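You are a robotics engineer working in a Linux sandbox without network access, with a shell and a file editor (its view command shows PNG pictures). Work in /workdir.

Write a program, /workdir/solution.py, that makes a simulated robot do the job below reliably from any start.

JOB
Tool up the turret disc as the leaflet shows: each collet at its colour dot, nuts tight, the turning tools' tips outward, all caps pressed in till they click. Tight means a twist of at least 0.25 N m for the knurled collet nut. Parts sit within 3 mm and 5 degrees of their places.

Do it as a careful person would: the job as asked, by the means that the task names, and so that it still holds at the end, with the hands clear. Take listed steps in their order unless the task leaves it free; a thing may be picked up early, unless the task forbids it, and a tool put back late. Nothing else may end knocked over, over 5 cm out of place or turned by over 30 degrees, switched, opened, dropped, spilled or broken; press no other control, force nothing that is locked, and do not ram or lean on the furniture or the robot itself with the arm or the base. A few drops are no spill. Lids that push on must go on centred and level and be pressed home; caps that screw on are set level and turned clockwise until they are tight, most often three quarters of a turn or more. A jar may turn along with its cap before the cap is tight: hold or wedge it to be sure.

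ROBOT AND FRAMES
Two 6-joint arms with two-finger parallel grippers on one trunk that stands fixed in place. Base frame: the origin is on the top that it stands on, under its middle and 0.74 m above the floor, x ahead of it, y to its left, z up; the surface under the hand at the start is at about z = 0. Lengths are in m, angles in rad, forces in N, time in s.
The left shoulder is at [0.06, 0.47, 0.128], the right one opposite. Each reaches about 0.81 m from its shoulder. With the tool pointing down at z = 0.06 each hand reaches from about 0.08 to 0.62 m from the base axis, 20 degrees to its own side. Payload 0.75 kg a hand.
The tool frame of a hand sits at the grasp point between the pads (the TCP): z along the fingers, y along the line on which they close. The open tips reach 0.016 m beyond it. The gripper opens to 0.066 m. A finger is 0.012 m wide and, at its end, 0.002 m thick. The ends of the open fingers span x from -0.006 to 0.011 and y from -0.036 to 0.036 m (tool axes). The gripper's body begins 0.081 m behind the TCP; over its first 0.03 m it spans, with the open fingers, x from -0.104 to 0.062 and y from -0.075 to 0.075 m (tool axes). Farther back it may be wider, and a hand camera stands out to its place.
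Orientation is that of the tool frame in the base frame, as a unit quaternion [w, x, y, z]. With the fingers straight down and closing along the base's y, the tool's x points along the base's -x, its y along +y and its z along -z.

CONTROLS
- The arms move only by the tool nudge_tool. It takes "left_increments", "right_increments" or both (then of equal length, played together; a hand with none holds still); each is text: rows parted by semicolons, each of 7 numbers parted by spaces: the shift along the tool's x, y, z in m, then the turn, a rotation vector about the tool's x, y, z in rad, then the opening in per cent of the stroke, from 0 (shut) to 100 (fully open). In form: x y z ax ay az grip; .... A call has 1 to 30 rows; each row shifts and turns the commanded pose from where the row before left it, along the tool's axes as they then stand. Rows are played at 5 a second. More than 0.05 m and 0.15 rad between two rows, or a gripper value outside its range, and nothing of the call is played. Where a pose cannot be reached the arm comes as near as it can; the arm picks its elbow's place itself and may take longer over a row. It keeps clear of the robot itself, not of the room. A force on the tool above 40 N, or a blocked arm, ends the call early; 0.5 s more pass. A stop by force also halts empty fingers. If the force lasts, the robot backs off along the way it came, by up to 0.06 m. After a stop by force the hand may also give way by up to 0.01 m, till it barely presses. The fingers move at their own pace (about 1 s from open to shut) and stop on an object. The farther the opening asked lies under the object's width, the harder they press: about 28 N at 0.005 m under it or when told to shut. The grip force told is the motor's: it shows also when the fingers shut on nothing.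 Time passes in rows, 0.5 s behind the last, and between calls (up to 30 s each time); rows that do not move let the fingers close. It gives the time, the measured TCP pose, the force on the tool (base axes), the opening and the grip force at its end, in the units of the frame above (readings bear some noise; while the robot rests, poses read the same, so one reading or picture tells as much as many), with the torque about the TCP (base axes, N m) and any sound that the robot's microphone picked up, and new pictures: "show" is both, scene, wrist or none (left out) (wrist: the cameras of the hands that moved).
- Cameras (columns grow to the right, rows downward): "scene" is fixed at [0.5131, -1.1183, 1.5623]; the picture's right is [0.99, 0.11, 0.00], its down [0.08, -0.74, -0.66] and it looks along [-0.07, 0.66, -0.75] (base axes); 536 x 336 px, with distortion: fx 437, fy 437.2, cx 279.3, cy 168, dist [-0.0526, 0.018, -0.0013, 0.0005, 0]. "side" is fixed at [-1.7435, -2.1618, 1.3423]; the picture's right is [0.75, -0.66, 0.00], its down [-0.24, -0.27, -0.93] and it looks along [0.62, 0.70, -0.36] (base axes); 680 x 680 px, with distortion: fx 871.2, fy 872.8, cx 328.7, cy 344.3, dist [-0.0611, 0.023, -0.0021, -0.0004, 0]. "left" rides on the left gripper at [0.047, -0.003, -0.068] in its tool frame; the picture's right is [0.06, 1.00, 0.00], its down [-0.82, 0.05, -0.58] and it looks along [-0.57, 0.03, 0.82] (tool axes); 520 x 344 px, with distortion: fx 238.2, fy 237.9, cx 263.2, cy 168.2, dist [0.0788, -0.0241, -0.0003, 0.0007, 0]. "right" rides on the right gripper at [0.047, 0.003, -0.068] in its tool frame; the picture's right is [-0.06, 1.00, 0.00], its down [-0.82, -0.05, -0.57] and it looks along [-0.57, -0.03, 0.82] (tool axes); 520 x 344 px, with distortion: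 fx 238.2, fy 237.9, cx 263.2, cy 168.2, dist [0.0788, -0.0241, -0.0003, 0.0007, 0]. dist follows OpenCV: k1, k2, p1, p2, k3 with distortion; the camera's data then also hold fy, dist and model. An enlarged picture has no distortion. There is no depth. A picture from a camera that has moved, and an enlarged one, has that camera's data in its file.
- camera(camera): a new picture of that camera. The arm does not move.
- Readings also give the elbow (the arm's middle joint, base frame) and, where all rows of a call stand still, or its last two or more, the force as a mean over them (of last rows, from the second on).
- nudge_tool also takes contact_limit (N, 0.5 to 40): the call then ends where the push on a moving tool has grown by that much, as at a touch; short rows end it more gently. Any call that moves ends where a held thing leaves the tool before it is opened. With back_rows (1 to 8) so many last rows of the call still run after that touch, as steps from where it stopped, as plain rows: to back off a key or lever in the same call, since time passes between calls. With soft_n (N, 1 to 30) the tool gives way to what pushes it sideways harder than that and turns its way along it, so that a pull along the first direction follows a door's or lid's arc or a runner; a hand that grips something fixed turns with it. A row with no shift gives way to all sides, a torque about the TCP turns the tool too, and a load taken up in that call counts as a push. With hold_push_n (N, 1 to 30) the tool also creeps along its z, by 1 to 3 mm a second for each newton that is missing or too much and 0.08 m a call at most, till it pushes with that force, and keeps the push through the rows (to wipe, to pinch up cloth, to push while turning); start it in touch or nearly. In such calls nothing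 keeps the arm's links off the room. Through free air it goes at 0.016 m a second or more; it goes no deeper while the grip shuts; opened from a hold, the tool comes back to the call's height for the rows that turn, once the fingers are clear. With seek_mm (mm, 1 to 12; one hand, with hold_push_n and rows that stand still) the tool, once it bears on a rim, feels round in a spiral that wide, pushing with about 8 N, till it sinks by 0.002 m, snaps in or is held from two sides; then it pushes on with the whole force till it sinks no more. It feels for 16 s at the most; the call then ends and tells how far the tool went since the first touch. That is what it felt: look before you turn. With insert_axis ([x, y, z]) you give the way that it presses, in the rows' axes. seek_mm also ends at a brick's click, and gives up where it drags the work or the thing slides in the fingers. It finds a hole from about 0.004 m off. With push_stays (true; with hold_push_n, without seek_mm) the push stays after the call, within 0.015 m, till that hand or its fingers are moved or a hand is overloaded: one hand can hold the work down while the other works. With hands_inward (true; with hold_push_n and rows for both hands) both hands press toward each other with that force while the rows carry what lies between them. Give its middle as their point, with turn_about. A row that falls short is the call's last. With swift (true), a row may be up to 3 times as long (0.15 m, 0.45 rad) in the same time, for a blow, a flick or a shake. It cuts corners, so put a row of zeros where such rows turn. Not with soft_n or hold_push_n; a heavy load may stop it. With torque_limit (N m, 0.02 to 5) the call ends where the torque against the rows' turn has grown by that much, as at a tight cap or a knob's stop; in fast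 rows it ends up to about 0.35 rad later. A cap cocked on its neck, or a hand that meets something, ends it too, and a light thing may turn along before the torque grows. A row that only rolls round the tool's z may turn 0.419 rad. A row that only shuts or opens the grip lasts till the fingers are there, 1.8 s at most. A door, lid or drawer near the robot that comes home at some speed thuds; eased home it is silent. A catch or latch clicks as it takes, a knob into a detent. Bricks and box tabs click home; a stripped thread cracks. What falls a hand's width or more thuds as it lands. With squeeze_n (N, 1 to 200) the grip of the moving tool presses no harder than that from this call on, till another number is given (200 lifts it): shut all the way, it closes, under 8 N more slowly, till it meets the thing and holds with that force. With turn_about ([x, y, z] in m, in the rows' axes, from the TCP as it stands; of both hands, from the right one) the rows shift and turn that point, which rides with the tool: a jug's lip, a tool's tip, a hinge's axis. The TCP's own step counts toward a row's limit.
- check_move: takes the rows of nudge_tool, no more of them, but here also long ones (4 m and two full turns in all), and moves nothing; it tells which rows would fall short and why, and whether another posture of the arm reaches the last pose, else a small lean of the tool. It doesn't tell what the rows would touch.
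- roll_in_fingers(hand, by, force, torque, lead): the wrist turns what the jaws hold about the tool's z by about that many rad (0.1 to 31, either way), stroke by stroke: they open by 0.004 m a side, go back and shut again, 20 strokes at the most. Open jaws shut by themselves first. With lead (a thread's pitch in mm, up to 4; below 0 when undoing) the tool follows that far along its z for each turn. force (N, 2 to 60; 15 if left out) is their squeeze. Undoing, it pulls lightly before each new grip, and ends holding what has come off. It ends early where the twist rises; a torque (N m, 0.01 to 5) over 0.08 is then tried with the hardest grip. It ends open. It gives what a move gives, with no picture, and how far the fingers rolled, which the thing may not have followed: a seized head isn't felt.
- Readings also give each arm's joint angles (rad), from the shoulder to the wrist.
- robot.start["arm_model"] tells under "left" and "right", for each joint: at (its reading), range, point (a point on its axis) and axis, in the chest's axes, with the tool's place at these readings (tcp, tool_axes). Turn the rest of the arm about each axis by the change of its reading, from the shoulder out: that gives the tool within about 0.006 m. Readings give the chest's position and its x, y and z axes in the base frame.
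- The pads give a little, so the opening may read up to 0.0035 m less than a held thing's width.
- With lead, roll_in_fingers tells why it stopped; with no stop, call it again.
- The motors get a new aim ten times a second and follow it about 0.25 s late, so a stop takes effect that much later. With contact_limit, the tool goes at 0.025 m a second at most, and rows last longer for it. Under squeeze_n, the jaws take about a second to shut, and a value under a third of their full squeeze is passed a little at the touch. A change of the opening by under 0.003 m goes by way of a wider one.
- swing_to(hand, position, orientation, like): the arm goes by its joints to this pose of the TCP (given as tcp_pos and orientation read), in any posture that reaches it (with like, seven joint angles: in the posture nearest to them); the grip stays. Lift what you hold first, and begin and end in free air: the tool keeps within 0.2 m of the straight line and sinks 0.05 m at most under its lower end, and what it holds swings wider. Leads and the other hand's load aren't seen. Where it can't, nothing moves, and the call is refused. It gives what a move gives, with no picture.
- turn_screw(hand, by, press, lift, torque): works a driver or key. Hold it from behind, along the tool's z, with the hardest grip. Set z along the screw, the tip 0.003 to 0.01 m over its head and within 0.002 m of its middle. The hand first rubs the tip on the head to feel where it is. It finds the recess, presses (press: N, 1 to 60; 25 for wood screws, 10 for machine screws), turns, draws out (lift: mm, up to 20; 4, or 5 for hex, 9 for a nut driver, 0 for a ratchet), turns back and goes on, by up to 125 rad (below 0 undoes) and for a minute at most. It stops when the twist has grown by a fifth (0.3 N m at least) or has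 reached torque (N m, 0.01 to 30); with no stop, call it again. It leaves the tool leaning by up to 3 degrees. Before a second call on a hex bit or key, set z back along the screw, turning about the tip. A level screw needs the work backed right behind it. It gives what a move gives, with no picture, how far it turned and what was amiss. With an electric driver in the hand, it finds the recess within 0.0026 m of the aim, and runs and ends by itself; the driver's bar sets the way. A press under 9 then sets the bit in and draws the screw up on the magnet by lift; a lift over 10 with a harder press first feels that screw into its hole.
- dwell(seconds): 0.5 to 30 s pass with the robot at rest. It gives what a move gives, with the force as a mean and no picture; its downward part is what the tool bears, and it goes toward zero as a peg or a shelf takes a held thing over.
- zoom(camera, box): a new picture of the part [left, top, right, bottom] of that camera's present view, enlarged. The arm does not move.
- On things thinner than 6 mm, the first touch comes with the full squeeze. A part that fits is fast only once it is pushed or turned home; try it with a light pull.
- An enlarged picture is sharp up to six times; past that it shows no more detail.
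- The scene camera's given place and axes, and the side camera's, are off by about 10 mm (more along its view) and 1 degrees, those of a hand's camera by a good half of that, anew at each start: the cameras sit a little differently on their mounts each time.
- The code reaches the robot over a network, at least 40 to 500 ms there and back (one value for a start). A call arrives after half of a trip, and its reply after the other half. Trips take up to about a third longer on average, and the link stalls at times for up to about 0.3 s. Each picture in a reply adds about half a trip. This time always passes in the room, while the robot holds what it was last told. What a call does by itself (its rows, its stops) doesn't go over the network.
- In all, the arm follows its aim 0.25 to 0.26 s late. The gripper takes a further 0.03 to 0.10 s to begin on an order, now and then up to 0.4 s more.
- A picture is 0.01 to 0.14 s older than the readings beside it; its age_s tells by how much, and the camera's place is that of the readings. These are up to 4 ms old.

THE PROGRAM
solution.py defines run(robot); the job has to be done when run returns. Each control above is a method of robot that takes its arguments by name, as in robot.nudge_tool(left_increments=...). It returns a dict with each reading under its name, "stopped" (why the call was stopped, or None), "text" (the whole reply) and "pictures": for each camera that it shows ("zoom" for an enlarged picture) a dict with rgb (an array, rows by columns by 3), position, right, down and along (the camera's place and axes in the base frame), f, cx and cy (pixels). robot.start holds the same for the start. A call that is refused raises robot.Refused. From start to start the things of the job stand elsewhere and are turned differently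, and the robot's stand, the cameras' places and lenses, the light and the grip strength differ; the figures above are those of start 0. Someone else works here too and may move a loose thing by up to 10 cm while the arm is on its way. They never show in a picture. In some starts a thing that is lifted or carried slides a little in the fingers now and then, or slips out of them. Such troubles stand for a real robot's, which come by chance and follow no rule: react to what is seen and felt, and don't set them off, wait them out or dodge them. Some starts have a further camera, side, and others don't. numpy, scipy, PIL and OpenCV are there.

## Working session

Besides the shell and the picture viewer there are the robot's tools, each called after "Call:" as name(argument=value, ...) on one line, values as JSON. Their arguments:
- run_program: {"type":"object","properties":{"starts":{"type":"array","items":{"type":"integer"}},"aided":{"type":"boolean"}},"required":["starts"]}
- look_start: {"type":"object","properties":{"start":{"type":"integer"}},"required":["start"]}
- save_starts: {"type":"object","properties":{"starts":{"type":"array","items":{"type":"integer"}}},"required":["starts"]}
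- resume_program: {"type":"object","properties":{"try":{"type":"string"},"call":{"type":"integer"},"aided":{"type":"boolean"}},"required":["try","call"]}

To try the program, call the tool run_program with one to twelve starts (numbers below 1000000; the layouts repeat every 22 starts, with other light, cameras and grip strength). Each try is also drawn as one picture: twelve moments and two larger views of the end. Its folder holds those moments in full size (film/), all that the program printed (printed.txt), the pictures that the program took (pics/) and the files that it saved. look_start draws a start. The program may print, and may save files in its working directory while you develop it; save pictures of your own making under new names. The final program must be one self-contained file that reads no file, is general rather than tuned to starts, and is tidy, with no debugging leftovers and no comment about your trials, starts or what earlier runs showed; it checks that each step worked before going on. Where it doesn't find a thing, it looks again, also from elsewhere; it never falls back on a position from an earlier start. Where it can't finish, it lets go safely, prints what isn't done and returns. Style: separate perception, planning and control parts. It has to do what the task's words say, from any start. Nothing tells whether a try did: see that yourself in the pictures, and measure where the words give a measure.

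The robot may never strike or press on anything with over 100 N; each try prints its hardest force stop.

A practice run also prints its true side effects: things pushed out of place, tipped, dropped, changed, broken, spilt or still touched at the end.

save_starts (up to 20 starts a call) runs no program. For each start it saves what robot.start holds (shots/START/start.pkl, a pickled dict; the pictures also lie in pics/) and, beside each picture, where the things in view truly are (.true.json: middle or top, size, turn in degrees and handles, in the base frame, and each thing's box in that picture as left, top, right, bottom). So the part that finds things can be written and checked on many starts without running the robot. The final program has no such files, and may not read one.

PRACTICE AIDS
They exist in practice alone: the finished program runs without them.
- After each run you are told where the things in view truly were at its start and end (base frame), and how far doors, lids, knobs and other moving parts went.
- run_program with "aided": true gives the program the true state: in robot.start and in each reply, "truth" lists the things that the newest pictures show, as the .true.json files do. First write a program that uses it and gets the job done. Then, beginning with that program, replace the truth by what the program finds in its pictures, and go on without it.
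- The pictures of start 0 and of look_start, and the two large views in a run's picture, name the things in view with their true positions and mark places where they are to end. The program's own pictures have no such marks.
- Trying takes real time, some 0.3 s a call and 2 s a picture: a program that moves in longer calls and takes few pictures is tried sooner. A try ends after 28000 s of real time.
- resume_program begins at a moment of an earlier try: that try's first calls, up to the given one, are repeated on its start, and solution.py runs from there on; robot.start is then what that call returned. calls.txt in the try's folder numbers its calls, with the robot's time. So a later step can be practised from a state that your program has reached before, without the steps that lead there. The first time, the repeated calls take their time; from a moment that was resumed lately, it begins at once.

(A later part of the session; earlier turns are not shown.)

```bash
cd /workdir; cat src/p_arm.py src/k_clearance.py; cat tmp/devlog.py tmp/e15.py
```

```text
# =============================================================================
# Control: one arm
# =============================================================================

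class Trouble(Exception):
    """A step did not go as it should; spot is where things may no longer be as they were seen."""

    def __init__(self, message, spot=None):
        super().__init__(message)
        self.spot = spot


class GiveUp(Exception):
    """The job cannot be finished."""


def rows_through(poses):
    """Steps along the tool's own axes that lead through the poses, none of them too long for a row."""
    steps = []
    for a, b in zip(poses, poses[1:]):
        whole = untwist(inverse(a) @ b)
        count = math.ceil(max(np.linalg.norm(whole[:3]) / 0.048, np.linalg.norm(whole[3:]) / 0.145, 1))
        steps += [untwist(inverse(blend(a, b, k / count)) @ blend(a, b, (k + 1) / count)) for k in range(count)]
    return steps


class Link:
    """The robot, and its latest reply."""

    def __init__(self, robot):
        self.robot = robot
        self.reply = robot.start
        self.snaps = 0

    def call(self, control, **arguments):
        try:
            reply = getattr(self.robot, control)(**arguments)
        except self.robot.Refused as refusal:
            raise Trouble(f"{control} was refused: {refusal}") from refusal
        self.reply = {**self.reply, **reply}
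        self.snaps += "snap" in str(reply.get("heard"))
        return reply


class Arm:
    STROKE = 66.0
    TOUCH = 4.5   # a force that tells a touch from the joints' friction

    def __init__(self, link, side):
        self.link, self.side = link, side
        self.chain = Chain(link.reply, side)
        self.command = self.joints   # the joint angles that the motors aim at, less the arm's sag
        self.opening = self.STROKE
        self.lens = HandView(link.reply["pictures"][side], self.chain, link.reply)
        self.held = None    # the thing in the fingers
        self.grasp = None   # how it was meant to be held
        self.grip = None    # its pose in the tool's frame
        self.sure = False   # whether that pose was plainly seen

    @property
    def reading(self):
        return self.chain.read_tool(self.link.reply)

    @property
    def joints(self):
        return self.chain.joints_for(self.reading)

    @property
    def tool(self):
        """Where the tool truly is."""
        return self.chain.true_tool(self.reading, self.joints)

    @property
    def idle_command(self):
        """The command, as far as the joints' play accounts for it."""
        play = self.chain.play(self.joints)
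        return self.joints + np.clip(self.command - self.joints, -play, play)

    @property
    def push(self):
        """How much farther than that the command lies beyond the tool."""
        return (self.chain.links(self.command)[2] - self.chain.links(self.idle_command)[2])[:3, 3]

    @property
    def gap(self):
        return self.link.reply[self.side + "_finger_gap"] / MM

    @property
    def force(self):
        return np.array(self.link.reply[self.side + "_wrist_force"])

    @property
    def torque(self):
        return np.array(self.link.reply[self.side + "_wrist_torque"])

    def moving_bodies(self):
        hand = (hand_shape(round(self.gap)), np.eye(4))
        return [hand, (self.held.shape, self.grip)] if self.held else [hand]

    def send(self, steps, **options):
        """Play steps of the tool, each along its own axes; returns the last reply."""
        opening = min(100.0, 100 * self.opening / self.STROKE)
        rows = [" ".join(f"{value:.6f}" for value in (*step, opening)) for step in steps]
        for first in range(0, len(rows), 30):
            last = first + 30 >= len(rows)
            arguments = {**options, "show": options.get("show", "none") if last else "none"}
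            reply = self.link.call("nudge_tool", **{self.side + "_increments": ";".join(rows[first:first + 30])}, **arguments)
            if reply["stopped"]:
                self.command = self.joints
                break
        if self.held:
            self.held.frame = self.tool @ self.grip
            if self.gap < self.grasp.width - 6 or "left the tool" in (reply["stopped"] or ""):
                thing, self.held = self.held, None
                thing.frame = shift(z=-thing.frame[2, 3]) @ thing.frame
                raise Trouble(f"the {thing.kind.name} slipped from the {self.side} hand", thing.middle)
        return reply

    def rest(self, rows=1, **options):
        return self.send([np.zeros(6)] * rows, **options)

    def set_opening(self, opening, **options):
        self.opening = opening
        return self.rest(**options)

    def move(self, waypoints, straight=False, speed=0.2, near=False, **options):
        """Go through true tool poses, by straight lines or by the joints, allowing for the joints' play.

        What the arm falls short by is put down to its sag, unless it is near things that it may touch.
        """
        chain = self.chain
        before, lead, steps = self.joints, self.idle_command - self.joints, []
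        for waypoint in waypoints:
            goal = chain.joints_for(chain.reading_for(waypoint))
            swing, play = np.abs(goal - before), chain.play(goal)
            way = np.sign(goal - before) * (swing > 0.12 * play)
            lead = np.where(way != 0, way * np.clip(np.maximum(way * lead, 0.4 * swing), 0.3 * play, play), lead)
            steps += self.steps_between(self.command, before + lead, goal + lead, straight, speed)
            if waypoint is not waypoints[-1]:
                steps.append(np.zeros(6))
            before, self.command = goal, goal + lead
        reply = self.send(steps, **options)
        if not near and not reply["stopped"]:
            self.command = np.where(swing > 0.05, self.joints + lead, self.idle_command)
        return reply

    def steps_between(self, command, a, b, straight, speed):
        """Rows that take the command, which is now near the joint angles a, from there to b."""
        start, end = self.chain.links(a)[2], self.chain.links(b)[2]
        turning = max(0.55 * np.abs(b - a).max(), np.linalg.norm(rotvec(start[:3, :3].T @ end[:3, :3])))
        caution = 1 + ramp(self.chain.stretch(np.array([start, end])).max(), 0.93, 0.96)
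        count = max(1, math.ceil(caution * max(turning / 0.089, np.linalg.norm((end - start)[:3, 3]) / speed * 5)))
        times = np.linspace(0, 1, count + 1)[1:]
        shares = times - 0.6 * np.sin(2 * math.pi * times) / (2 * math.pi)
        poses = [blend(start, end, share) if straight else self.chain.links(a + (b - a) * share)[2] for share in shares]
        return rows_through([self.chain.links(command)[2]] + poses)

    def steer(self, motion):
        """Move the command by a motion given in the base frame; returns whether nothing stopped the arm."""
        command = self.chain.links(self.command)[2]
        self.command = self.chain.joints_for(motion @ command)
        return not self.send(rows_through([command, motion @ command]))["stopped"]

    def nudge(self, offset):
        return self.steer(shift(*offset))

    def held_back(self, way, give):
        """Whether something keeps the tool from following its command along a way, by more than give."""
        return self.push @ way > give + (0 if self.force @ way < -self.TOUCH else 0.01)

    def relax(self):
        """Take off whatever push the arm exerts."""
        if np.linalg.norm(self.push) > 1.5 * MM:
            self.nudge(-self.push)

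    def glide(self, target, way, point=(0, 0, 0), step=0.012, give=5 * MM, guided=False):
        """Go along a line till a point that rides with the tool is level with its place in the target pose.

        Each step also mends the point's error across the line, unless the tool is left to whatever guides it.
        Returns False, with the push taken off, where something holds the tool back by more than give.
        """
        error = apply(target, point) - apply(self.tool, point)
        for _ in range(math.ceil(error @ way / step) + 8):
            short = error @ way
            if short < 0.5 * MM:
                break
            free = self.nudge((error - way * short) * (not guided) + way * min(step, short + 0.5 * MM))
            error = apply(target, point) - apply(self.tool, point)
            if not free or self.held_back(way, give):
                self.relax()
                break
        return error @ way < 2.5 * MM

    def view(self):
        reply = self.link.call("camera", camera=self.side)
        return HandView(reply["pictures"][self.side], self.chain, self.link.reply)

    def zoom(self, points, most=6.0):
        """An enlarged view that holds the points."""
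        pixels = self.lens.project(apply(inverse(self.tool @ self.chain.true_mount()), points))
        reply = self.link.call("zoom", camera=self.side, box=self.lens.box_round(pixels, most))
        return HandView(reply["pictures"]["zoom"], self.chain, self.link.reply)


class Crew:
    """Both arms, moving among the things of the world and keeping out of each other's way."""

    def __init__(self, robot):
        self.link = Link(robot)
        self.arms = [Arm(self.link, side) for side in ("left", "right")]
        self.world = World([arm.chain for arm in self.arms])
        self.lowest = VANTAGE_HEIGHT - 0.035   # travel stays this high till the table's things are known

    def other(self, arm):
        return self.arms[1 - self.arms.index(arm)]

    def arm_for(self, hold):
        return next(arm for arm in self.arms if arm.chain is hold.chain)

    def travel(self, arm, goal):
        """Move an arm to a pose, round the things and the other hand."""
        other = self.other(arm)
        bodies = self.world.bodies(arm.held) + [(hand_shape(round(other.gap)), other.tool)]
        path = plan_path(arm.chain, Obstacles(bodies), arm.moving_bodies(), arm.tool, goal, self.lowest)
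        if path is None:
            raise Trouble(f"the {arm.side} arm has no clear way")
        reply = arm.move(path)
        if reply["stopped"]:
            raise Trouble(f"the {arm.side} arm was stopped on its way: {reply['stopped']}", arm.tool[:3, 3])

    def park(self, arm):
        if np.linalg.norm(arm.tool[:3, 3] - vantage(arm.chain, 0.2)[:3, 3]) > 0.03:
            self.travel(arm, vantage(arm.chain, 0.2))

    def go(self, arm, goal):
        """Move an arm to a pose, with the other one out of the way."""
        other = self.other(arm)
        if (other.tool[1, 3] - goal[1, 3]) * np.sign(other.chain.shoulder[1]) < 0.4 or abs(other.tool[1, 3]) < 0.3:
            self.park(other)
        self.travel(arm, goal)
# =============================================================================
# Planning: clearance and paths
# =============================================================================

ROOMY = 0.03
TRAVEL_HEIGHT = 0.095


class Obstacles:
    """The table, the given (shape, pose) bodies, and tool poses that have not worked."""

    def __init__(self, bodies, table=True, setbacks=()):
        self.table, self.setbacks = table, setbacks
        self.bodies = [(shape, inverse(frame), apply(frame, shape.skin)) for shape, frame in bodies]
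        self.centres = np.array([apply(frame, shape.middle) for shape, frame in bodies]).reshape(-1, 3)
        self.radii = np.array([shape.radius for shape, _ in bodies])

    def clearance(self, shape, frame):
        """The smallest gap between a shape and the obstacles, counted up to ROOMY."""
        corners, back = apply(frame, shape.corners), inverse(frame)
        gap = min(ROOMY, corners[:, 2].min()) if self.table else ROOMY
        bounds = shape.distance_to(apply(back, self.centres)) - self.radii
        for i in np.argsort(bounds):
            if bounds[i] > gap or gap < -ROOMY / 10:
                break
            other, into, skin = self.bodies[i]
            local = apply(back, skin)
            local = local[((local > shape.bounds[0] - gap) & (local < shape.bounds[1] + gap)).all(axis=1)]
            gap = min(gap, other.distance_to(apply(into, corners)).min(), shape.distance_to(local).min(initial=gap))
        return gap

    def wariness(self, tools):
        """A cost for each tool pose that is like one that has not worked."""
        costs = np.zeros(len(tools))
        for failed in self.setbacks:
            local = inverse(failed) @ tools
            costs += 2 * ((np.linalg.norm(local[:, :3, 3], axis=1) < 0.02) & (local[:, 2, 2] > 0.95) & (local[:, 1, 1] > 0.8))
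        return costs

    def clearance_along(self, moving, tools):
        """The smallest gap over some tool poses; moving lists (shape, pose in the tool)."""
        gap = ROOMY
        for tool in tools:
            for shape, frame in moving:
                gap = min(gap, self.clearance(shape, tool @ frame))
            if gap < 0:
                break
        return gap


def line(start, end, step=0.012):
    count = int(np.linalg.norm(end[:3, 3] - start[:3, 3]) / step) + 2
    return [blend(start, end, share) for share in np.linspace(0, 1, count)]


def arc(chain, start, end, step=0.06):
    """Tool poses on the way that the joints take from one pose to another."""
    a, b = chain.joints_for(start), chain.joints_for(end)
    count = int((np.abs(b - a) * (1, 1, 0.8, 0.5, 0.5, 0.3)).max() / step) + 2
    return [chain.links(q)[2] for q in np.linspace(a, b, count)]


def raised(chain, tool, height):
    """The pose lifted, and drawn in toward the shoulder as far as the arm's length needs."""
    longest = np.clip(chain.stretch(tool), 0.935, 0.97)
    tool = shift(z=height) @ tool
    inward = unit((chain.shoulder - tool[:3, 3]) * (1, 1, 0))
    for _ in range(50):
        if chain.stretch(tool) > longest:
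            tool = shift(*inward * 5 * MM) @ tool
    return tool


def plan_path(chain, obstacles, moving, start, end, lowest):
    """Waypoints, joined by joint moves, that lead from start to end with room to spare; or None.

    All but short ways keep the hand and its load above the given height.
    """
    at_ends = np.array([min(0.018, obstacles.clearance_along(moving, [tool])) for tool in (start, end)])

    def is_clear(a, b, share=1.0):
        for tool in arc(chain, a, b)[1:]:
            away = np.array([np.linalg.norm(tool[:3, 3] - place[:3, 3]) for place in (start, end)])
            need = min(0.018, *(at_ends - 0.2 * np.abs(at_ends) - MM + 0.1 * away))
            if obstacles.clearance_along(moving, [tool]) < min(need, share * need):
                return False
        return True

    def above(tool, level):
        rise = level - min(apply(tool @ frame, shape.corners)[:, 2].min() for shape, frame in moving)
        return [raised(chain, tool, rise)] if rise > 0.01 else []

    if np.abs(chain.joints_for(start) - chain.joints_for(end)).max() < 0.2 and is_clear(start, end):
        return [end]
    for share, level in itertools.product((1, 0.4, 0.1), (lowest, 0.14, 0.19, 0.24, 0.29)):
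        out, back = above(start, max(level, lowest)), above(end, max(level, lowest))
        between = (start[:3, 3] + end[:3, 3]) / 2
        upright = raised(chain, pose(between * (1, 1, 0), POINTING_DOWN[:3, :3]), level + 0.1)
        for stops in (out + back, out + [upright] + back):
            if all(is_clear(p, q, share) for p, q in zip([start] + stops, stops + [end])):
                return stops + [end]
    return None
import pickle, time, traceback, base64, zlib, os
np.set_printoptions(precision=1, suppress=True, linewidth=200)
LOG=[]; CALLS=[0]; STATES={}; START={}
KINDS={k.name:k for k in [DISC,PLATE,RACK,LEAFLET,MAST,ARM_BASE,*PARTS]}
_call=Link.call
def _logged(self, control, **a):
    r=_call(self, control, **a); CALLS[0]+=1
    LOG.append((CALLS[0],control,a,{k:v for k,v in r.items() if k!='pictures'},{k:{n:x for n,x in p.items() if n!='rgb'} for k,p in r.get('pictures',{}).items()}))
    return r
Link.call=_logged
FITS=[]
def checkpoint(crew,tag=''):
    th=crew.world.things
    STATES[CALLS[0]]=dict(tag=tag,things=[(t.kind.name,{k:(th.index(v) if isinstance(v,Thing) else v) for k,v in vars(t).items() if k not in('kind','shape')}) for t in th],on_table=crew.world.on_table.copy(),
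       arms=[dict(errors=a.chain.errors.copy(),gains=a.chain.camera_gains,lead=a.command.copy(),opening=a.opening,held=th.index(a.held) if a.held else None,grip=a.grip,grasp=a.grasp and tuple(a.grasp._replace(family=()))) for a in crew.arms],reply={k:v for k,v in crew.link.reply.items() if k!='pictures'})
def savelog(name='log.pkl'): open('dev.txt','w').write('\n'.join(DEV)+'\n'); pickle.dump(dict(start=START,log=LOG,states=STATES,fits=FITS),open(name,'wb'))
class _Start:
    def __init__(s,start): s.start=start
def make_crew(robot):
    if 'RESUME' not in globals():
        START.update(robot.start); START['pictures']={k:dict(p,rgb=np.zeros_like(p['rgb'])) for k,p in robot.start['pictures'].items() if k in('left','right')}
        return Crew(robot),False
    start,n,S=pickle.loads(zlib.decompress(base64.b64decode(RESUME))); START.update(start); CALLS[0]=n
    crew=Crew(_Start(start)); crew.link.robot=robot; crew.link.reply={**start,**S['reply'],**robot.start}; crew.lowest=TRAVEL_HEIGHT
    crew.world.things=th=[Thing(KINDS[n],d['frame']) for n,d in S['things']]; crew.world.on_table=S['on_table']
    for t,(n,d) in zip(th,S['things']):
        vars(t).update(d)
    for a,d in zip(crew.arms,S['arms']):
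        a.chain.errors=d['errors']; a.chain.camera_gains=d['gains']; a.chain.calibrated=True; a.lens.relocate(); a.command=d['lead']; a.opening=d['opening']; a.grip=d['grip']; a.grasp=d.get('grasp') and Grasp(*d['grasp']); a.held=None if d['held'] is None else th[d['held']]
    return crew,True
def note(view,things,tag):
    im=view.rgb[:,:,::-1].copy()
    for k,(shape,F) in enumerate(things):
        _,px,_,_=outline_in(view,shape,inverse(view.frame)@F)
        for u,v in px: cv2.circle(im,(int(round(u)),int(round(v))),0,[(0,0,255),(0,255,255),(255,0,255)][k%3],-1)
    cv2.imwrite('n%04d_%s.png'%(CALLS[0],tag),im)
def said(r): return ' / '.join(l for l in r['text'].split('\n') if not l.startswith(('left_','right_','chest','t:','left joints','right joints')))

def mm(v): return np.round(np.asarray(v)/MM,1)
def tw(T): v=untwist(T); return np.r_[v[:3]/MM,v[3:]/DEG].round(1)
DEV=[]
def say(*a):
    DEV.append(' '.join(map(str,('[%d]'%CALLS[0],*a))))
def desc(h):
    if h.chain is None: return '-'
    G=h.grasp.frame; return '%s p%d h%.0f w%d c%.1f o%d'%(h.chain.side[0],angle_between(G[:3,2],-UP)/DEG*(1 if G[2,0]>=0 else -1),apply(G,(PAD_X,0,TIP_Z))[2]*1000,h.grasp.width,h.cost,h.opening)
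def hook(owner,name):
    def deco(f):
        old=getattr(owner,name) if owner else globals()[name]
        new=lambda *a,**k: f(old,*a,**k)
        if owner: setattr(owner,name,staticmethod(new) if isinstance(vars(owner)[name],staticmethod) else new)
        else: globals()[name]=new
    return deco
@hook(None,'sight_resting')
def _(old,world,view,thing):
    sc,F=old(world,view,thing); note(view,[(thing.shape,F)],'pre'); FITS.append((CALLS[0],'pre',F,thing.kind.name)); say(' pre %.2f'%sc,mm(apply(F,thing.shape.middle)-thing.middle)); return sc,F
@hook(None,'sight_held')
def _(old,views,shape,grip):
    sc,g=f=old(views,shape,grip); view=views[-1]; F=view.frame@inverse(view.chain.true_mount())@g; note(view,[(shape,F)],'held')
    FITS.append((CALLS[0],'held',F)); say(' held %.2f'%sc,mm(apply(g,shape.middle)-apply(grip,shape.middle)),rotvec(g[:3,:3]@grip[:3,:3].T)/DEG); return f
@hook(None,'sight_fixed')
def _(old,world,view,thing,frame,reach):
    f=old(world,view,thing,frame,reach); note(view,[(thing.shape,f.frame)]+[(t.shape,t.frame) for t in world.things if t.frame[2,3]>.06 and t.kind in PARTS and not t.fitted],'seat')
    say(' seat %s %.2f/%d'%(thing.kind.name,f.support,f.seen),mm(apply(f.frame,thing.shape.middle)-apply(frame,thing.shape.middle))); return f
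@hook(None,'sight_offered')
def _(old,view,thing,*a):
    f=old(view,thing,*a); note(view,[(thing.shape,f.frame)],'offer'); say(' offer %.2f/%d'%(f.support,f.seen),mm(apply(f.frame,thing.shape.middle)-thing.middle)); return f
@hook(Handler,'pick')
def _(old,s,thing,hold): say('pick',thing.kind.name,mm(thing.middle),'up %.1f'%thing.frame[2,2],desc(hold)); return old(s,thing,hold)
@hook(Handler,'grab')
def _(old,s,arm,thing,grasp):
    old(s,arm,thing,grasp); say(' grabbed gap %.1f'%arm.gap,tw(inverse(thing.frame@grasp.frame)@arm.tool))
@hook(Handler,'set_down')
def _(old,s,hold): checkpoint(s.crew,'set'); say('set down',mm(hold.frame[:3,3]),'up %.1f'%hold.frame[2,2],desc(hold)); return old(s,hold)
@hook(Handler,'hand_over')
def _(old,s,a,b): checkpoint(s.crew,'over'); say('hand over',mm(a.frame[:3,3]),desc(a),'|',desc(b)); return old(s,a,b)
@hook(Fitter,'insert')
def _(old,s,hold): checkpoint(s.crew,'ins'); say('insert',s.step,desc(hold)); return old(s,hold)
@hook(Fitter,'tighten')
def _(old,s,nut): checkpoint(s.crew,'screw'); return old(s,nut)
@hook(Job,'persist')
def _(old,s,what,attempt):
    checkpoint(s.crew,str(what)); say('==',what,'t=%.0f'%s.crew.link.reply['t'],'real %.0f'%(time.time()-BEGUN)); savelog(); return old(s,what,attempt)
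class Abort(BaseException): pass
BUDGET=[2400,14]; TROUBLES=[]; BEGUN=time.time()
import signal
def _alarm(*a): raise Abort('no call for long')
signal.signal(signal.SIGALRM,_alarm); signal.alarm(400)
@hook(Job,'recover')
def _(old,s,trouble):
    TROUBLES.append(trouble); say('TROUBLE',trouble); checkpoint(s.crew,'trouble')
    if len(TROUBLES)>BUDGET[1]: raise Abort()
    return old(s,trouble)
@hook(Link,'call')
def _(old,s,control,**a):
    if len(LOG)>BUDGET[0] or time.time()-BEGUN>6000: raise Abort()
    signal.alarm(400)
    r=old(s,control,**a)
    if r.get('heard') or r.get('stopped'): say('   ',r.get('heard') or '',(r.get('stopped') or '')[:70])
    return r
TRACE=[]
@hook(Arm,'send')
def _(old,s,*a,**k):
    r=old(s,*a,**k)
    if s.held: TRACE.append((s.held.frame.copy(),s.force[2]))
    return r
@hook(Fitter,'lower')
def _(old,s,arm,probe):
    del TRACE[:]; ok=old(s,arm,probe); T=s.error@s.place; ax=np.array([np.cross(arm.tool[:3,1],UP),arm.tool[:3,1],UP])
    rows=['%.1f,%.1f,%.0f'%tuple(ax@(F-T)[:3,3]/MM)+('(%.0fN)'%l if l>4 else '') for F,l in TRACE if (F-T)[2,3]<(s.step.entry+s.step.over+20)*MM]
    say(' lower',ok,probe,' '.join(rows)); return ok
@hook(Fitter,'sight_seat')
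def _(old,s,arm): s.error=old(s,arm); return s.error
@hook(None,'sight_seated')
def _(old,world,views,thing,guesses,floor):
    sc,F=old(world,views,thing,guesses,floor); note(views[0],[(thing.shape,F)],'done'); FITS.append((CALLS[0],'done',F,thing.kind.name))
    say(' done %.2f'%sc,mm(apply(F,thing.shape.middle)-apply(guesses[1],thing.shape.middle)),'tilt %.1f'%(angle_between(F[:3,2],UP)/DEG)); return sc,F
@hook(Arm,'move')
def _(old,s,*a,**k):
    h=heading(s.tool); r=old(s,*a,**k)
    if 'torque_limit' in k: say('  stroke %.0f tz %.2f'%(wrap(heading(s.tool)-h)/DEG,s.torque[2]),s.force,'gap %.1f'%s.gap,mm(s.tool[:3,3]))
    return r
@hook(Fitter,'wrench')
def _(old,s,arm,nut,friction):
    n=len(LOG); ok=old(s,arm,nut,friction); say('  wrench',ok,'friction %.2f'%friction,' '.join('%.2f'%c[3][arm.side+'_wrist_torque'][2] for c in LOG[n:])); return ok
_run=run
def run(robot):
    START.update(robot.start); START['pictures']={k:dict(p,rgb=np.zeros_like(p['rgb'])) for k,p in robot.start['pictures'].items() if k in('left','right')}
    try: _run(robot)
    except (Exception,Abort): traceback.print_exc(limit=-2)
    signal.alarm(0); savelog(); print('calls',CALLS[0],'troubles',len(TROUBLES),'real %.0f'%(time.time()-BEGUN))
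```

```bash
cd /workdir; cat tmp/rv.py; cat tmp/t76.py; cat tmp/t77.py; cat tmp/t15.py
```

```text
exec(open('/workdir/tmp/dev.py').read())
KINDS={k.name:k for k in [DISC,PLATE,RACK,LEAFLET,MAST,ARM_BASE,*PARTS]}
class Run:
    def __init__(s,name):
        s.dir='/workdir/runs/'+name; s.D=D=pickle.load(open(s.dir+'/log.pkl','rb'))
        files=sorted((f for f in glob.glob(s.dir+'/pics/*.png') if int(os.path.basename(f).split('_')[0])>0),key=lambda f:int(os.path.basename(f).split('_')[0]))
        calls=[c for c in D['log'] if c[4]]; files=files[len(files)-len(calls):] if len(files)>len(calls) and D['log'][0][0]>1 else files
        s.files={c[0]:f for c,f in zip(calls,files)}; s.log={c[0]:c for c in D['log']}
        s.chains={k:Chain(D['start'],k) for k in('left','right')}
        if D['states']:
            for c,d in zip(s.chains.values(),list(D['states'].values())[-1]['arms']): c.errors=d['errors']; c.camera_gains=d['gains']; c.calibrated=True
    def reply(s,n):
        r=dict(s.D['start'])
        for k in range(n-6,n+1):
            if k in s.log: r.update(s.log[k][3])
        return r
    def side(s,n): return s.log[n][2]['camera']
    def view(s,n):
        c=s.log[n]; p=dict(list(c[4].values())[0],rgb=cv2.imread(s.files[n])[:,:,::-1].copy())
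        return HandView(p,s.chains[s.side(n)],s.reply(n))
    def tool(s,n,side=None):
        c=s.chains[side or s.side(n)]; r=c.read_tool(s.reply(n)); return c.true_tool(r,c.joints_for(r))
    def state(s,n): return s.D['states'][max(k for k in s.D['states'] if k<=n)]
    def world(s,n):
        S=s.state(n); W=World(s.chains.values()); W.things=[Thing(KINDS[k],d['frame']) for k,d in S['things']]; W.on_table=S['on_table']
        for t,(k,d) in zip(W.things,S['things']): vars(t).update(d)
        return W
    def notes(s,tag): return sorted(int(os.path.basename(f)[1:5]) for f in glob.glob(s.dir+'/n*_%s.png'%tag))
    def held(s,n):
        S=s.state(n); a=S['arms'][s.side(n)=='right']
        return (KINDS[S['things'][a['held']][0]],a['grip'],a['grasp']) if a['held'] is not None else (None,None,None)
def big(view,items,scale=2,crop=None):
    im=(np.clip((view.rgb[:,:,::-1]/255.)**0.6,0,1)*255).astype(np.uint8)
    im=cv2.resize(im,None,fx=scale,fy=scale,interpolation=cv2.INTER_CUBIC)
    for k,(shape,F) in enumerate(items):
        for u,v in (outline_in(view,shape,inverse(view.frame)@F)[1]+.5)*scale-.5: cv2.circle(im,(int(round(u)),int(round(v))),1,[(0,0,255),(0,255,255),(255,0,255)][k%3],-1)
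    return im
exec(open('/workdir/tmp/rv.py').read())
np.set_printoptions(precision=1,suppress=True,linewidth=200)
S=pickle.load(open('/workdir/tmp/heldset.pkl','rb')); part=int(sys.argv[1]); RR={}; res=[]; t0=time.time()
def run_of(name):
    if name not in RR:
        R=RR[name]=Run(name)
        for k,e in pickle.load(open('/workdir/tmp/cal_%s.pkl'%name,'rb'))[0].items(): R.chains[k].errors=e
    return RR[name]
for d in [d for d in S if os.path.exists('/workdir/tmp/cal_%s.pkl'%d['name'])][part::2]:
    R=run_of(d['name']); n=d['n']; v=R.view(n); tool=R.tool(n); shape=KINDS[d['kind']].shape
    sc,G=sight_held([v],shape,d['start']); res.append(dict(d,new=(sc,0,G)))
pickle.dump(res,open('/workdir/tmp/heldres%d.pkl'%part,'wb')); print('%.2f s each'%((time.time()-t0)/len(res)))
exec(open('/workdir/tmp/rv.py').read())
np.set_printoptions(precision=1,suppress=True,linewidth=200)
res=sorted(sum((pickle.load(open('/workdir/tmp/heldres%d.pkl'%i,'rb')) for i in (0,1)),[]),key=lambda d:(d['name'],d['n']))
res=[dict(d,old=(d['old'][0]*d['old'][1]/(d['old'][1]+10),*d['old'][1:])) for d in res if not(d['name']=='035_start134' and d['n']>1460)]
print('mean old %.3f new %.3f'%tuple(np.mean([d[k][0] for d in res]) for k in('old','new')),'low old',sum(d['old'][0]<.35 for d in res),'new',sum(d['new'][0]<.35 for d in res),len(res))
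for d in res:
    sh=KINDS[d['kind']].shape; rel=lambda G:(lambda t:np.r_[t[:3]/MM,t[4]/DEG])(untwist(inverse(PAD)@G@inverse(d['start'])@PAD))
    if d['new'][0]<.35 or (np.linalg.norm((d['new'][2]-d['old'][2])[:3,3])>float(sys.argv[1])*MM and d['old'][0]>=.35): print(d['name'][-3:],d['n'],d['kind'],'%.2f/%d -> %.2f/%d'%(*d['old'][:2],*d['new'][:2]),rel(d['old'][2]),rel(d['new'][2]),'foot',(d['new'][2]-d['old'][2])[:3,3]/MM)
exec(open('/workdir/tmp/sv.py').read())
def desc(h,rise=0.04):
    if h.chain is None: return '-'
    G=h.grasp.frame; return '%s p%d h%.0f w%d c%.1f s%.3f'%(h.chain.side[0],h.grasp.family[2],apply(G,(PAD_X,0,TIP_Z))[2]*1000,h.grasp.width,h.cost,h.chain.stretch(shift(z=rise)@h.tool))
first=int(os.environ.get('FROM',0))
for st in map(int,sys.argv[1:]):
    C,V,D=load(st); E=pickle.load(open('tmp/world%d.pkl'%st,'rb')); W=World(C.values()); del V
    for n,f in E['things'][3:]: W.add(KINDS[n],f)
    W.on_table=E.get('on_table',W.on_table)
    disc=W.all_of(DISC)[0].frame; rack=W.all_of(RACK)[0].frame
    if rack[1,0]>0.7 or abs(rack[1,0])<0.7 and rack[0,0]<0: rack=rack@turn(UP,np.pi)
    for row,holes in RACK_ROWS:
        for k,h in zip(row,holes[::-1]): W.add(k,rack@h@turn(UP,np.pi))
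    print(st,disc[:2,3],'rack',rack[:2,3],round(heading(rack)/DEG)); T0=time.time(); ways=Counter()
    for n,step in enumerate(STEPS):
        c=[t for t in W.all_of(step.kind) if not t.fitted]
        if not c: continue
        th=c[0]
        if n>=first:
            t0=time.time()
            th,route=choose_part(W,list(C.values()),step,c); d=0; t1=time.time()
            ways[route.way]+=1; rise=(step.entry+step.over+HOVER)*MM if route.way=='seat' else 0.03
            top=max([h.chain.stretch(shift(z=z)@h.tool) for h,z in((route.start,.04),(route.end,rise)) if h.chain],default=1)
            if route.cost>float(os.environ.get('MIN',0)) or top>(0.945 if step.kind in HOLDERS else 0.965): print('  %-24s d%.1f %s %.1f'%(str(step)[4:].replace('at station ',''),d,route.way,route.cost),desc(route.start),'|',desc(route.end,rise),'|',desc(route.taker,0),'' if route.way!='table' else 'up%.1f'%route.end.frame[2,2],'%.0f+%.0fs'%(t1-t0,time.time()-t1))
        th.frame=disc@step.place; th.fitted=True
    print('  time %.0f'%(time.time()-T0),dict(ways),flush=True)
```

```bash
cd /workdir; cat src/l_grasps.py src/n_routes.py
```

```text
# =============================================================================
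# Planning: grasps
# =============================================================================

BACK_OFF = 0.07


class Grasp(NamedTuple):
    """A way to hold a part: the tool's pose in the part's frame, and the width that the fingers meet."""
    frame: np.ndarray
    width: float
    cost: float = 0.0
    family: tuple = ()   # the same for grasps that come from the same direction
    held: bool = False   # whether a hand has the part so just now


class Hold(NamedTuple):
    """An arm's grasp on a part that is at a certain pose, and the opening with which it comes and goes."""
    cost: float
    chain: Chain = None
    grasp: Grasp = None
    frame: np.ndarray = None
    opening: float = 0.0

    @property
    def tool(self):
        return self.frame @ self.grasp.frame


NO_HOLD = Hold(np.inf)


def cheapest(choices):
    return min(choices, key=lambda choice: choice[0])


def pitched(height, azimuth, pitch, bite):
    """The tool, pitched from a part's axis, with its fingertips `bite` beyond a point on that axis."""
    return (shift(z=height) @ turn(UP, azimuth) @ turn(Y_AXIS, pitch) @ POINTING_DOWN
            @ shift(-PAD_X, 0, bite - TIP_Z))


@lru_cache(maxsize=None)
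def grasps_of(kind):
    grasps = []
    pitches = np.union1d(np.arange(-170, 181, 10), (-25, -15, -5, 5, 15, 25))
    for band in kind.bands:
        azimuths = range(0, 360 // (kind.symmetry or 360), 360 // (band.sides or 24))
        heights = np.linspace(band.bottom + 3, band.top - 1, min(10, int((band.top - band.bottom) / 2.5) + 1))
        for height, bite, pitch in itertools.product(heights, (2.5, 6, 10), pitches):
            sine, cosine = abs(math.sin(pitch * DEG)) + 1e-6, math.cos(pitch * DEG)
            ahead, behind = min(bite / (abs(cosine) + 1e-6), 5.5 / sine), min(16, 6.5 / sine)
            below, above = (ahead, behind) if cosine > 0 else (behind, ahead)
            low, high = max(band.bottom, height - below), min(band.top, height + above)
            if high - low < 5:
                continue
            overhang = abs((low + high) / 2 - kind.shape.middle[2] / MM) * sine
            cost = (band.cost + 2.5 * ramp(high - low, 13, 5) + 0.2 * (pitch < 0) + 0.01 * overhang
                    + sine * ramp(bite, 9, 2.5) * (0.3 if band.sides else 1.2))
            grasps += [Grasp(pitched(height * MM, azimuth * DEG, pitch * DEG, bite * MM), band.width, cost,
                             (band, azimuth, pitch)) for azimuth in azimuths]
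    return grasps


def lowest_point(tools, tips_only=False):
    """How low the hand reaches at each of these poses."""
    corners = hand_shape(40).corners
    corners = corners[corners[:, 2] > 0] if tips_only else corners[ConvexHull(corners).vertices]
    return (tools[..., 2, :3] @ corners.T).min(axis=-1) + tools[..., 2, 3]


def crampedness(chain, tools):
    """A cost for fingers in the room round its own base that an arm keeps clear of."""
    costs, near = np.zeros(len(tools)), np.linalg.norm((tools[:, :3, 3] - chain.shoulder)[:, :2], axis=1) < 0.23
    fingers = hand_shape(56).skin[hand_shape(56).skin[:, 2] > -0.06][::8]
    spots = tools[near, None, :3, 3] + fingers @ tools[near, :3, :3].swapaxes(1, 2)
    gaps = np.maximum(np.linalg.norm((spots - chain.shoulder)[..., :2], axis=-1) - 0.112, spots[..., 2] - 0.08)
    costs[near] = 8 * ramp(gaps.min(axis=1), 0.02, -0.012)
    return costs


def foot_doubt(kind, grasp, eye):
    """How far the foot of a part that is held so may be from where it is seen to be from an eye on the hand."""
    grip = inverse(grasp.frame)
    points, tangents, weights = kind.shape.seen_from(apply(grasp.frame, eye))
    points = apply(grip, points)
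    weights = weights * ~finger_shape(grasp.width - 1.5).hides(eye + 3 * (points - eye), eye, MM)
    normals = unit(np.cross(points - eye, tangents @ grip[:3, :3].T))
    slopes, foot = (np.column_stack([ways[:, ::2], np.cross(spots - PAD[:3, 3], ways)[:, 1]])
                    for spots, ways in ((points, normals), (grip[None, :3, 3], np.cross(Y_AXIS, grip[None, :3, 2]))))
    information = slopes.T @ (slopes * weights[:, None]) / MM ** 2 + np.diag(1 / np.square([2 * MM, 2 * MM, 6 * DEG]))
    return math.sqrt(foot[0] @ np.linalg.solve(information, foot[0]))


DRAWBACKS = {}


def drawbacks(chain, kind, grasp):
    """A cost for a hand that sees little of its part or comes near the rest of it; infinite where the two would meet."""
    key = chain, kind, grasp.frame.tobytes()
    if key not in DRAWBACKS and not grasp.held:
        alone, hand = Obstacles([(kind.shape, np.eye(4))], table=False), hand_shape(round(grasp.width) + 3)
        DRAWBACKS[key] = next((cost for deeper, cost in ((0, np.inf), (2.5, 0.5))
                               if alone.clearance(hand, grasp.frame @ shift(z=deeper * MM)) < 0.9 * MM), 0.0)
        if DRAWBACKS[key] < np.inf:
            doubt = max(foot_doubt(kind, grasp, apply(chain.true_mount(), (0, down, 0))) for down in (-5 * MM, 5 * MM))
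            DRAWBACKS[key] += min(1.5, ramp(doubt, 0.8 * MM, 3 * MM))
    return 0.0 if grasp.held else DRAWBACKS[key]


def way_in(tool):
    return [tool @ shift(z=-back) for back in (0, 0.012, 0.028, 0.048, BACK_OFF)]


def hand_at(opening):
    return [(hand_shape(round(opening)), np.eye(4))]


class Options:
    """How well one arm can use each grasp on a part at each of some places.

    places[p] lists the poses, all alike to look at, that the part may have at place p. rise is how far
    it travels straight up from there or down to there; floor is the level of what it stands on or in;
    lean is the cost of a tool at 45 degrees, and blind that of a camera that looks past what lies below.
    With leeway, as for a part that is already in the hand, the arm may go nearer to its limits and to things.
    """

    def __init__(self, chain, obstacles, kind, grasps, places, rise=0.0, floor=0.0, lean=0.4, blind=0.0, leeway=False):
        self.chain, self.obstacles, self.kind, self.grasps = chain, obstacles, kind, grasps
        self.places, self.rise, self.floor = np.array(places), rise, floor
        self.leeway = leeway or grasps[0].held
        self.least_gap = 0.0 if self.leeway else 1.2 * MM
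        self.own = np.array([grasp.cost for grasp in grasps])
        self.rough = self.awkwardness(self.places @ np.array([grasp.frame for grasp in grasps])[:, None, None], lean, blind)
        self.bound = self.rough.min(axis=2)
        self.known = {}

    def awkwardness(self, tools, lean, blind):
        costs = np.full(tools.shape[:-2], np.inf)
        downward = (tools[..., 2, 2] < 0.2) & (tools[..., 2, 3] > -TIP_Z)
        downward[downward] = lowest_point(tools[downward], tips_only=True) > self.floor + self.least_gap
        downward[downward] = lowest_point(tools[downward]) > self.least_gap
        tools = tools[downward]
        ends = [tools, shift(z=self.rise) @ tools, tools @ shift(z=-BACK_OFF * 0.7)]
        joints = [self.chain.joints_for(end) for end in ends]
        swings = np.max([np.abs(q - joints[0]).max(axis=-1) for q in joints], axis=0)
        strains = [self.chain.strain(end, self.kind in HOLDERS, self.leeway) for end in ends]
        costs[downward] = (np.max(strains, axis=0) + ramp(swings, 0.45, 0.9) + np.where(swings > 0.9 + 0.2 * self.leeway, np.inf, 0)
                           + lean * (np.arccos(np.clip(-tools[:, 2, 2], -1, 1)) / (45 * DEG)) ** 2
                           + blind * ramp(tools[:, 2, :3] @ self.chain.mount[:3, 2], -0.65, -0.3)
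                           + self.obstacles.wariness(tools) + crampedness(self.chain, tools))
        return costs

    def best(self, i, place=0):
        """The best hold with grasp i at a place; its cost leaves out the grasp's own."""
        if (i, place) not in self.known:
            grasp, hold = self.grasps[i], NO_HOLD
            costs = self.rough[i, place] + drawbacks(self.chain, self.kind, grasp)
            for k in np.argsort(costs):
                if costs[k] >= hold.cost - 0.1:
                    break
                frame = self.places[place, k]
                crowding, opening = self.crowding(frame @ grasp.frame, grasp.width)
                hold = cheapest([hold, Hold(costs[k] + crowding, self.chain, grasp, frame, opening)])
            self.known[i, place] = hold
        return self.known[i, place]

    def crowding(self, tool, width):
        """The cost of the hand's nearness to other things, and the opening that makes it least."""
        least = self.obstacles.clearance_along(hand_at(width), [tool])
        if least < self.least_gap:
            return np.inf, 0
        rising = line(tool, shift(z=self.rise) @ tool, 0.02)[1:]
        least = min(least, self.obstacles.clearance_along(hand_at(width), rising) + 2 * MM)
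        costs = []
        for narrowness, more in enumerate((16, 8, 4) if self.leeway else (16, 8)):
            opening = min(66, round(width) + more)
            room = min(least, self.obstacles.clearance_along(hand_at(opening), way_in(tool)))
            costs.append((1.5 * ramp(room, 7 * MM, MM) + 0.6 * narrowness if room > self.least_gap else np.inf, opening))
            if room >= least:
                break
        return min(costs)


class InHand:
    """The one option for a part that an arm already holds."""

    def __init__(self, chain, kind, grasp):
        self.chain, self.kind, self.grasps = chain, kind, [grasp._replace(cost=0.0)]
        self.own, self.bound = np.zeros(1), np.zeros((1, 1))

    def best(self, i, place=0):
        return Hold(0.0, self.chain, self.grasps[0])


def best_grasp(stages, place=0, patience=250):
    """The cost of the grasp that serves all the stages best, and its hold at each of them."""
    own = stages[0].own
    bounds = own + sum(stage.bound[:, place] for stage in stages)
    best = (np.inf, [NO_HOLD] * len(stages))
    for count, i in enumerate(np.argsort(bounds)):
        if bounds[i] >= best[0] - 0.015 * count or (count > patience and best[0] < np.inf):
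            break
        cost, holds = own[i], []
        for stage in stages:
            if cost < best[0]:
                holds.append(stage.best(i, place))
                cost += holds[-1].cost
        best = cheapest([best, (cost, holds)])
    return best


def best_place(sides, costs, patience=25):
    """The cost of the place that suits all the sides best, each with a grasp of its own, and their holds."""
    bounds = costs + sum((side.own[:, None] + side.bound).min(axis=0) for side in sides)
    best = (np.inf, [NO_HOLD] * len(sides))
    for count, place in enumerate(np.argsort(bounds)[:patience]):
        if bounds[place] >= best[0] - 0.15 * count:
            break
        results = [best_grasp([side], place) for side in sides]
        best = cheapest([best, (costs[place] + sum(cost for cost, _ in results), [holds[0] for _, holds in results])])
    return best


def shortlist(stage, allowed, count=10):
    """Good grasps from different directions that work at a stage, with its cost added to theirs."""
    bounds = np.where(allowed, stage.own + stage.bound[:, 0], np.inf)
    tries, chosen = Counter(), {}
    for i in np.argsort(bounds):
        grasp = stage.grasps[i]
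        if bounds[i] == np.inf or len(chosen) == count or sum(tries.values()) > 150:
            break
        if grasp.family not in chosen and tries[grasp.family] < 8 and drawbacks(stage.chain, stage.kind, grasp) < np.inf:
            tries[grasp.family] += 1
            if stage.best(i).cost < np.inf:
                chosen[grasp.family] = grasp._replace(cost=grasp.cost + stage.best(i).cost)
    return list(chosen.values())
# =============================================================================
# Planning: how a part gets to its place
# =============================================================================

class Route(NamedTuple):
    """The next leg of a part's way: to its "seat", to the "table" or there "anyhow", or through the "air" to the taker."""
    cost: float
    way: str = ""
    start: Hold = NO_HOLD
    end: Hold = NO_HOLD
    taker: Hold = NO_HOLD


NO_ROUTE = Route(np.inf)
HOVER = 24    # how many millimetres above its seat's mouth a part is held while the seat is looked at
RUN_UP = 0.032   # a straight way of this length takes up the joints' play


@lru_cache(maxsize=None)
def meeting_places():
    """Poses, above everything on the disc, at which a part may change hands."""
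    turns = [turn(UP, yaw * DEG) @ turn(Y_AXIS, tilt * DEG) @ turn(UP, spin * DEG)
             for yaw in range(0, 360, 30) for tilt in range(0, 181, 30) for spin in range(0, 360, 30)]
    return np.array([shift(x, y, 0.22) @ turned for x in (0.24, 0.34) for y in (-0.06, 0.06) for turned in turns])


def free_spots(world, bodies, chains, count=14):
    """Roomy places on the table that the arms reach easily, and what each costs."""
    inside = cv2.erode(world.on_table.astype(np.uint8), np.ones((25, 25)))[::4, ::4] > 0
    spots = world.grid[::4, ::4][inside & (world.grid[::4, ::4, 0] > 0.09)]
    room = np.min([shape.distance_to(apply(inverse(frame), spots + UP * height))
                   for shape, frame in bodies for height in (0.01, 0.04)], axis=0)
    costs = 2 * ramp(room, 0.11, 0.045)
    for chain in chains:
        costs += ramp(np.abs(np.linalg.norm((spots - chain.shoulder)[:, :2], axis=1) - 0.4), 0.05, 0.25)
    chosen = []
    for i in np.argsort(costs):
        if len(chosen) < count and room[i] > 0.045 and all(np.linalg.norm(spots[i] - spots[k]) > 0.055 for k in chosen):
            chosen.append(i)
    return spots[chosen], costs[chosen]


class Router:
    """Finds the best way for one part to its seat: in one grasp if that is easy, else by a change of grasp."""

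    EASY = 5.0
    CHANGE = 3.0

    def __init__(self, world, chains, step, thing, leeway=False):
        self.world, self.chains, self.step, self.thing, self.leeway = world, chains, step, thing, leeway
        self.kind, self.target = step.kind, world.all_of(DISC)[0].frame @ step.place
        self.bodies = world.bodies(thing)
        self.obstacles = Obstacles(self.bodies, setbacks=world.setbacks)

    def options(self, chain, grasps, frames, **details):
        places = [self.kind.twins(frame) for frame in frames]
        return Options(chain, self.obstacles, self.kind, grasps, places, leeway=self.leeway, **details)

    def at_seat(self, chain, grasps, short=0.0):
        entry, over = self.step.entry * MM, self.step.over * MM
        return self.options(chain, grasps, [shift(z=short) @ self.target], rise=entry + over + HOVER * MM - short,
                            lean=1.2, blind=2, floor=self.target[2, 3] + entry * (not over))

    @cached_property
    def seats(self):
        return {chain: self.at_seat(chain, grasps_of(self.kind)) for chain in self.chains}

    @cached_property
    def picks(self):
        floor = self.world.ground(self.thing.middle)
        return [self.options(chain, grasps_of(self.kind), [self.thing.frame], rise=0.04, floor=floor) for chain in self.chains]

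    def direct(self, sources):
        """The best route in one grasp. A part that is already held may be left to sink the last of its way."""
        routes = []
        for source in sources:
            seats = [(0, self.seats[source.chain])] if not isinstance(source, InHand) else [
                (extra, self.at_seat(source.chain, source.grasps, short * MM))
                for extra, short in ((0, 3), (3, max(5, 0.4 * self.step.entry)))]
            for extra, seat in seats:
                cost, holds = best_grasp([source, seat])
                routes.append(Route(cost + extra, "seat", *holds))
        return cheapest(routes)

    def indirect(self, sources, best):
        """The best route with a change of grasp, or the given one if that is no worse."""
        upright, *other_rests = self.kind.rests
        searches = [lambda source: self.by_air(source)]
        if self.kind.stands:
            searches.insert(0, lambda source: self.by_table(source, upright))
        searches += [lambda source, rest=rest: self.by_table(source, rest) for rest in other_rests]
        for count, search in enumerate(searches):
            if best.cost > self.EASY + 4 * count:
                best = cheapest([best] + [search(source) for source in sources])
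        return best

    def on_table(self, stage, rest, frames):
        """The options to put down, or take up, the part in a resting pose with a grasp that suits the stage."""
        tools = self.kind.twins(rest) @ np.array([grasp.frame for grasp in stage.grasps])[:, None]
        grasps = shortlist(stage, (lowest_point(tools) > 1.2 * MM).any(axis=1))
        return grasps and self.options(stage.chain, grasps, frames, rise=0.03)

    def by_table(self, source, rest, onward=True):
        """Put the part down; with onward, so that an arm can take it from there straight to its seat."""
        routes = [NO_ROUTE]
        rolls = abs(rest[2, 2]) < 0.9 and not self.kind.symmetry
        for seat in self.seats.values() if onward else [source]:
            if np.isinf(seat.bound).all() or np.isinf(source.bound).all():
                continue
            spots, costs = free_spots(self.world, self.bodies, {source.chain, seat.chain})
            headings = self.kind.headings(rest, 30 * DEG)
            frames = [shift(*spot) @ turn(UP, angle) @ rest for spot in spots for angle in headings]
            sides = [self.on_table(stage, rest, frames) for stage in ((source, seat) if onward else (source,))]
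            if frames and all(sides):
                cost, (end, *_) = best_place(sides, np.repeat(costs, len(headings)))
                if cost < np.inf:
                    routes.append(Route(cost + self.CHANGE + 3 * rolls, "table", self.start_for(source, end), end))
        return cheapest(routes)

    @staticmethod
    def start_for(source, hold):
        return source.best(next(i for i, grasp in enumerate(source.grasps) if grasp.frame is hold.grasp.frame))

    def by_air(self, source):
        """Hand the part to the other arm, in a grasp with which that one can seat it."""
        seat = next(options for chain, options in self.seats.items() if chain is not source.chain)
        gives, takes = (np.flatnonzero(np.isfinite(stage.bound[:, 0])) for stage in (source, seat))
        if not len(gives) or not len(takes):
            return NO_ROUTE
        spins = self.kind.twins(np.eye(4), 4)
        give_tools = np.array([source.grasps[i].frame for i in gives])
        take_tools = spins[:, None] @ np.array([seat.grasps[i].frame for i in takes])
        give_costs, take_costs = ((stage.own + stage.bound[:, 0])[some] for stage, some in ((source, gives), (seat, takes)))
        pairs = self.nearness(give_tools, take_tools)
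        for _ in range(400):
            spin, a, b = np.unravel_index((pairs + give_costs[:, None] + take_costs).argmin(), pairs.shape)
            if np.isinf(pairs[spin, a, b] + give_costs[a] + take_costs[b]):
                break
            start, end = source.best(gives[a]), seat.best(takes[b])
            exact = source.own[gives[a]] + start.cost, seat.own[takes[b]] + end.cost
            if exact != (give_costs[a], take_costs[b]):
                give_costs[a], take_costs[b] = exact
                continue
            route = self.meeting(start, end._replace(grasp=end.grasp._replace(frame=take_tools[spin, b])))
            if route.cost < np.inf:
                return route._replace(cost=route.cost + sum(exact) + pairs[spin, a, b] + self.CHANGE + 1)
            alike = [[stage.grasps[i].family == hold.grasp.family for i in some]
                     for stage, some, hold in ((source, gives, start), (seat, takes, end))]
            pairs[spin][np.ix_(*alike)] += 0.4
            pairs[spin, a, b] = np.inf
        return NO_ROUTE

    @staticmethod
    def nearness(gives, takes):
        """A rough cost for how near two hands on one part come to each other."""
        pads = [(tools @ (PAD_X, 0, TIP_Z - 5 * MM, 1))[..., 2].astype(np.float32) for tools in (gives, takes)]
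        apart = np.abs(pads[0][:, None] - pads[1][:, None])
        facing, crossed = (gives[:, :3, axis].astype(np.float32) @ takes[..., :3, axis].swapaxes(1, 2).astype(np.float32)
                           for axis in (2, 1))
        costs = 2 * ramp(facing, -0.5, 0.1) + 2 * ramp(apart, 0.028, 0.012) * (0.3 + 0.7 * crossed ** 2)
        return np.where((facing > 0.2) | ((apart < 0.013) & (np.abs(crossed) > 0.5)), np.inf, costs)

    def meeting(self, giver, taker):
        """The route by which one hold's hand passes the part to the other's, if they leave each other room."""
        room = ROOMY
        for mover, stayer in ((giver, taker), (taker, giver)):
            still = Obstacles([(hand_shape(round(stayer.grasp.width)), stayer.grasp.frame)], table=False)
            room = min(room, still.clearance_along(hand_at(mover.grasp.width + 12), way_in(mover.grasp.frame)))
        if room < 4 * MM:
            return NO_ROUTE
        frames = meeting_places() @ shift(*-self.kind.shape.middle)
        sides = [Options(hold.chain, self.obstacles, self.kind, [hold.grasp._replace(cost=0.0)], frames[:, None], lean=0.1)
                 for hold in (giver, taker)]
        wrists = [(frames @ hold.grasp.frame @ (0, 0, -hold.chain.hand, 1))[:, 1] for hold in (giver, taker)]
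        apart = (wrists[0] - wrists[1]) * np.sign(giver.chain.shoulder[1])
        cost, holds = best_place(sides, np.where(apart > 0.2, ramp(apart, 0.3, 0.2), np.inf))
        if cost == np.inf:
            return NO_ROUTE
        end, taking = (hold._replace(opening=min(66, hold.grasp.width + 12)) for hold in holds)
        return Route(cost + ramp(room, 10 * MM, 4 * MM), "air", giver, end, taking)

    def aside(self, sources):
        """Put the part down in a roomier place, upright if that can be done."""
        routes = [self.by_table(source, rest, onward=False) for rest in self.kind.free_rests for source in sources]
        return cheapest(routes)

    def anyhow(self, source):
        """Bring a held part as near to the table as the hand can, whichever way up that leaves it."""
        tool = POINTING_DOWN
        frame = tool @ inverse(source.grasps[0].frame)
        lowest = min(apply(frame, self.kind.shape.corners)[:, 2].min(), lowest_point(tool) - 3 * MM)
        route = self.by_table(source, shift(z=-lowest) @ frame, onward=False)
        return route._replace(way=route.way and "anyhow")

    def onward(self, source):
        """The best next leg for a part that is held."""
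        route = self.indirect([source], self.direct([source]))
        route = route if route.cost < np.inf else self.aside([source])
        return route if route.cost < np.inf else self.anyhow(source)


def choose_part(world, chains, step, things):
    """Which of some loose parts is best brought to a step's seat, and by which route."""
    for leeway in (False, True):
        routers = [Router(world, chains, step, thing, leeway) for thing in things]
        route, chosen = min(((router.direct(router.picks), router) for router in routers), key=lambda pair: pair[0].cost)
        for router in routers:
            better = router.indirect(router.picks, route)
            if better is not route:
                route, chosen = better, router
        if route.cost == np.inf:
            route, chosen = min(((router.aside(router.picks), router) for router in routers), key=lambda pair: pair[0].cost)
        if route.cost < np.inf:
            break
    return chosen.thing, route
```

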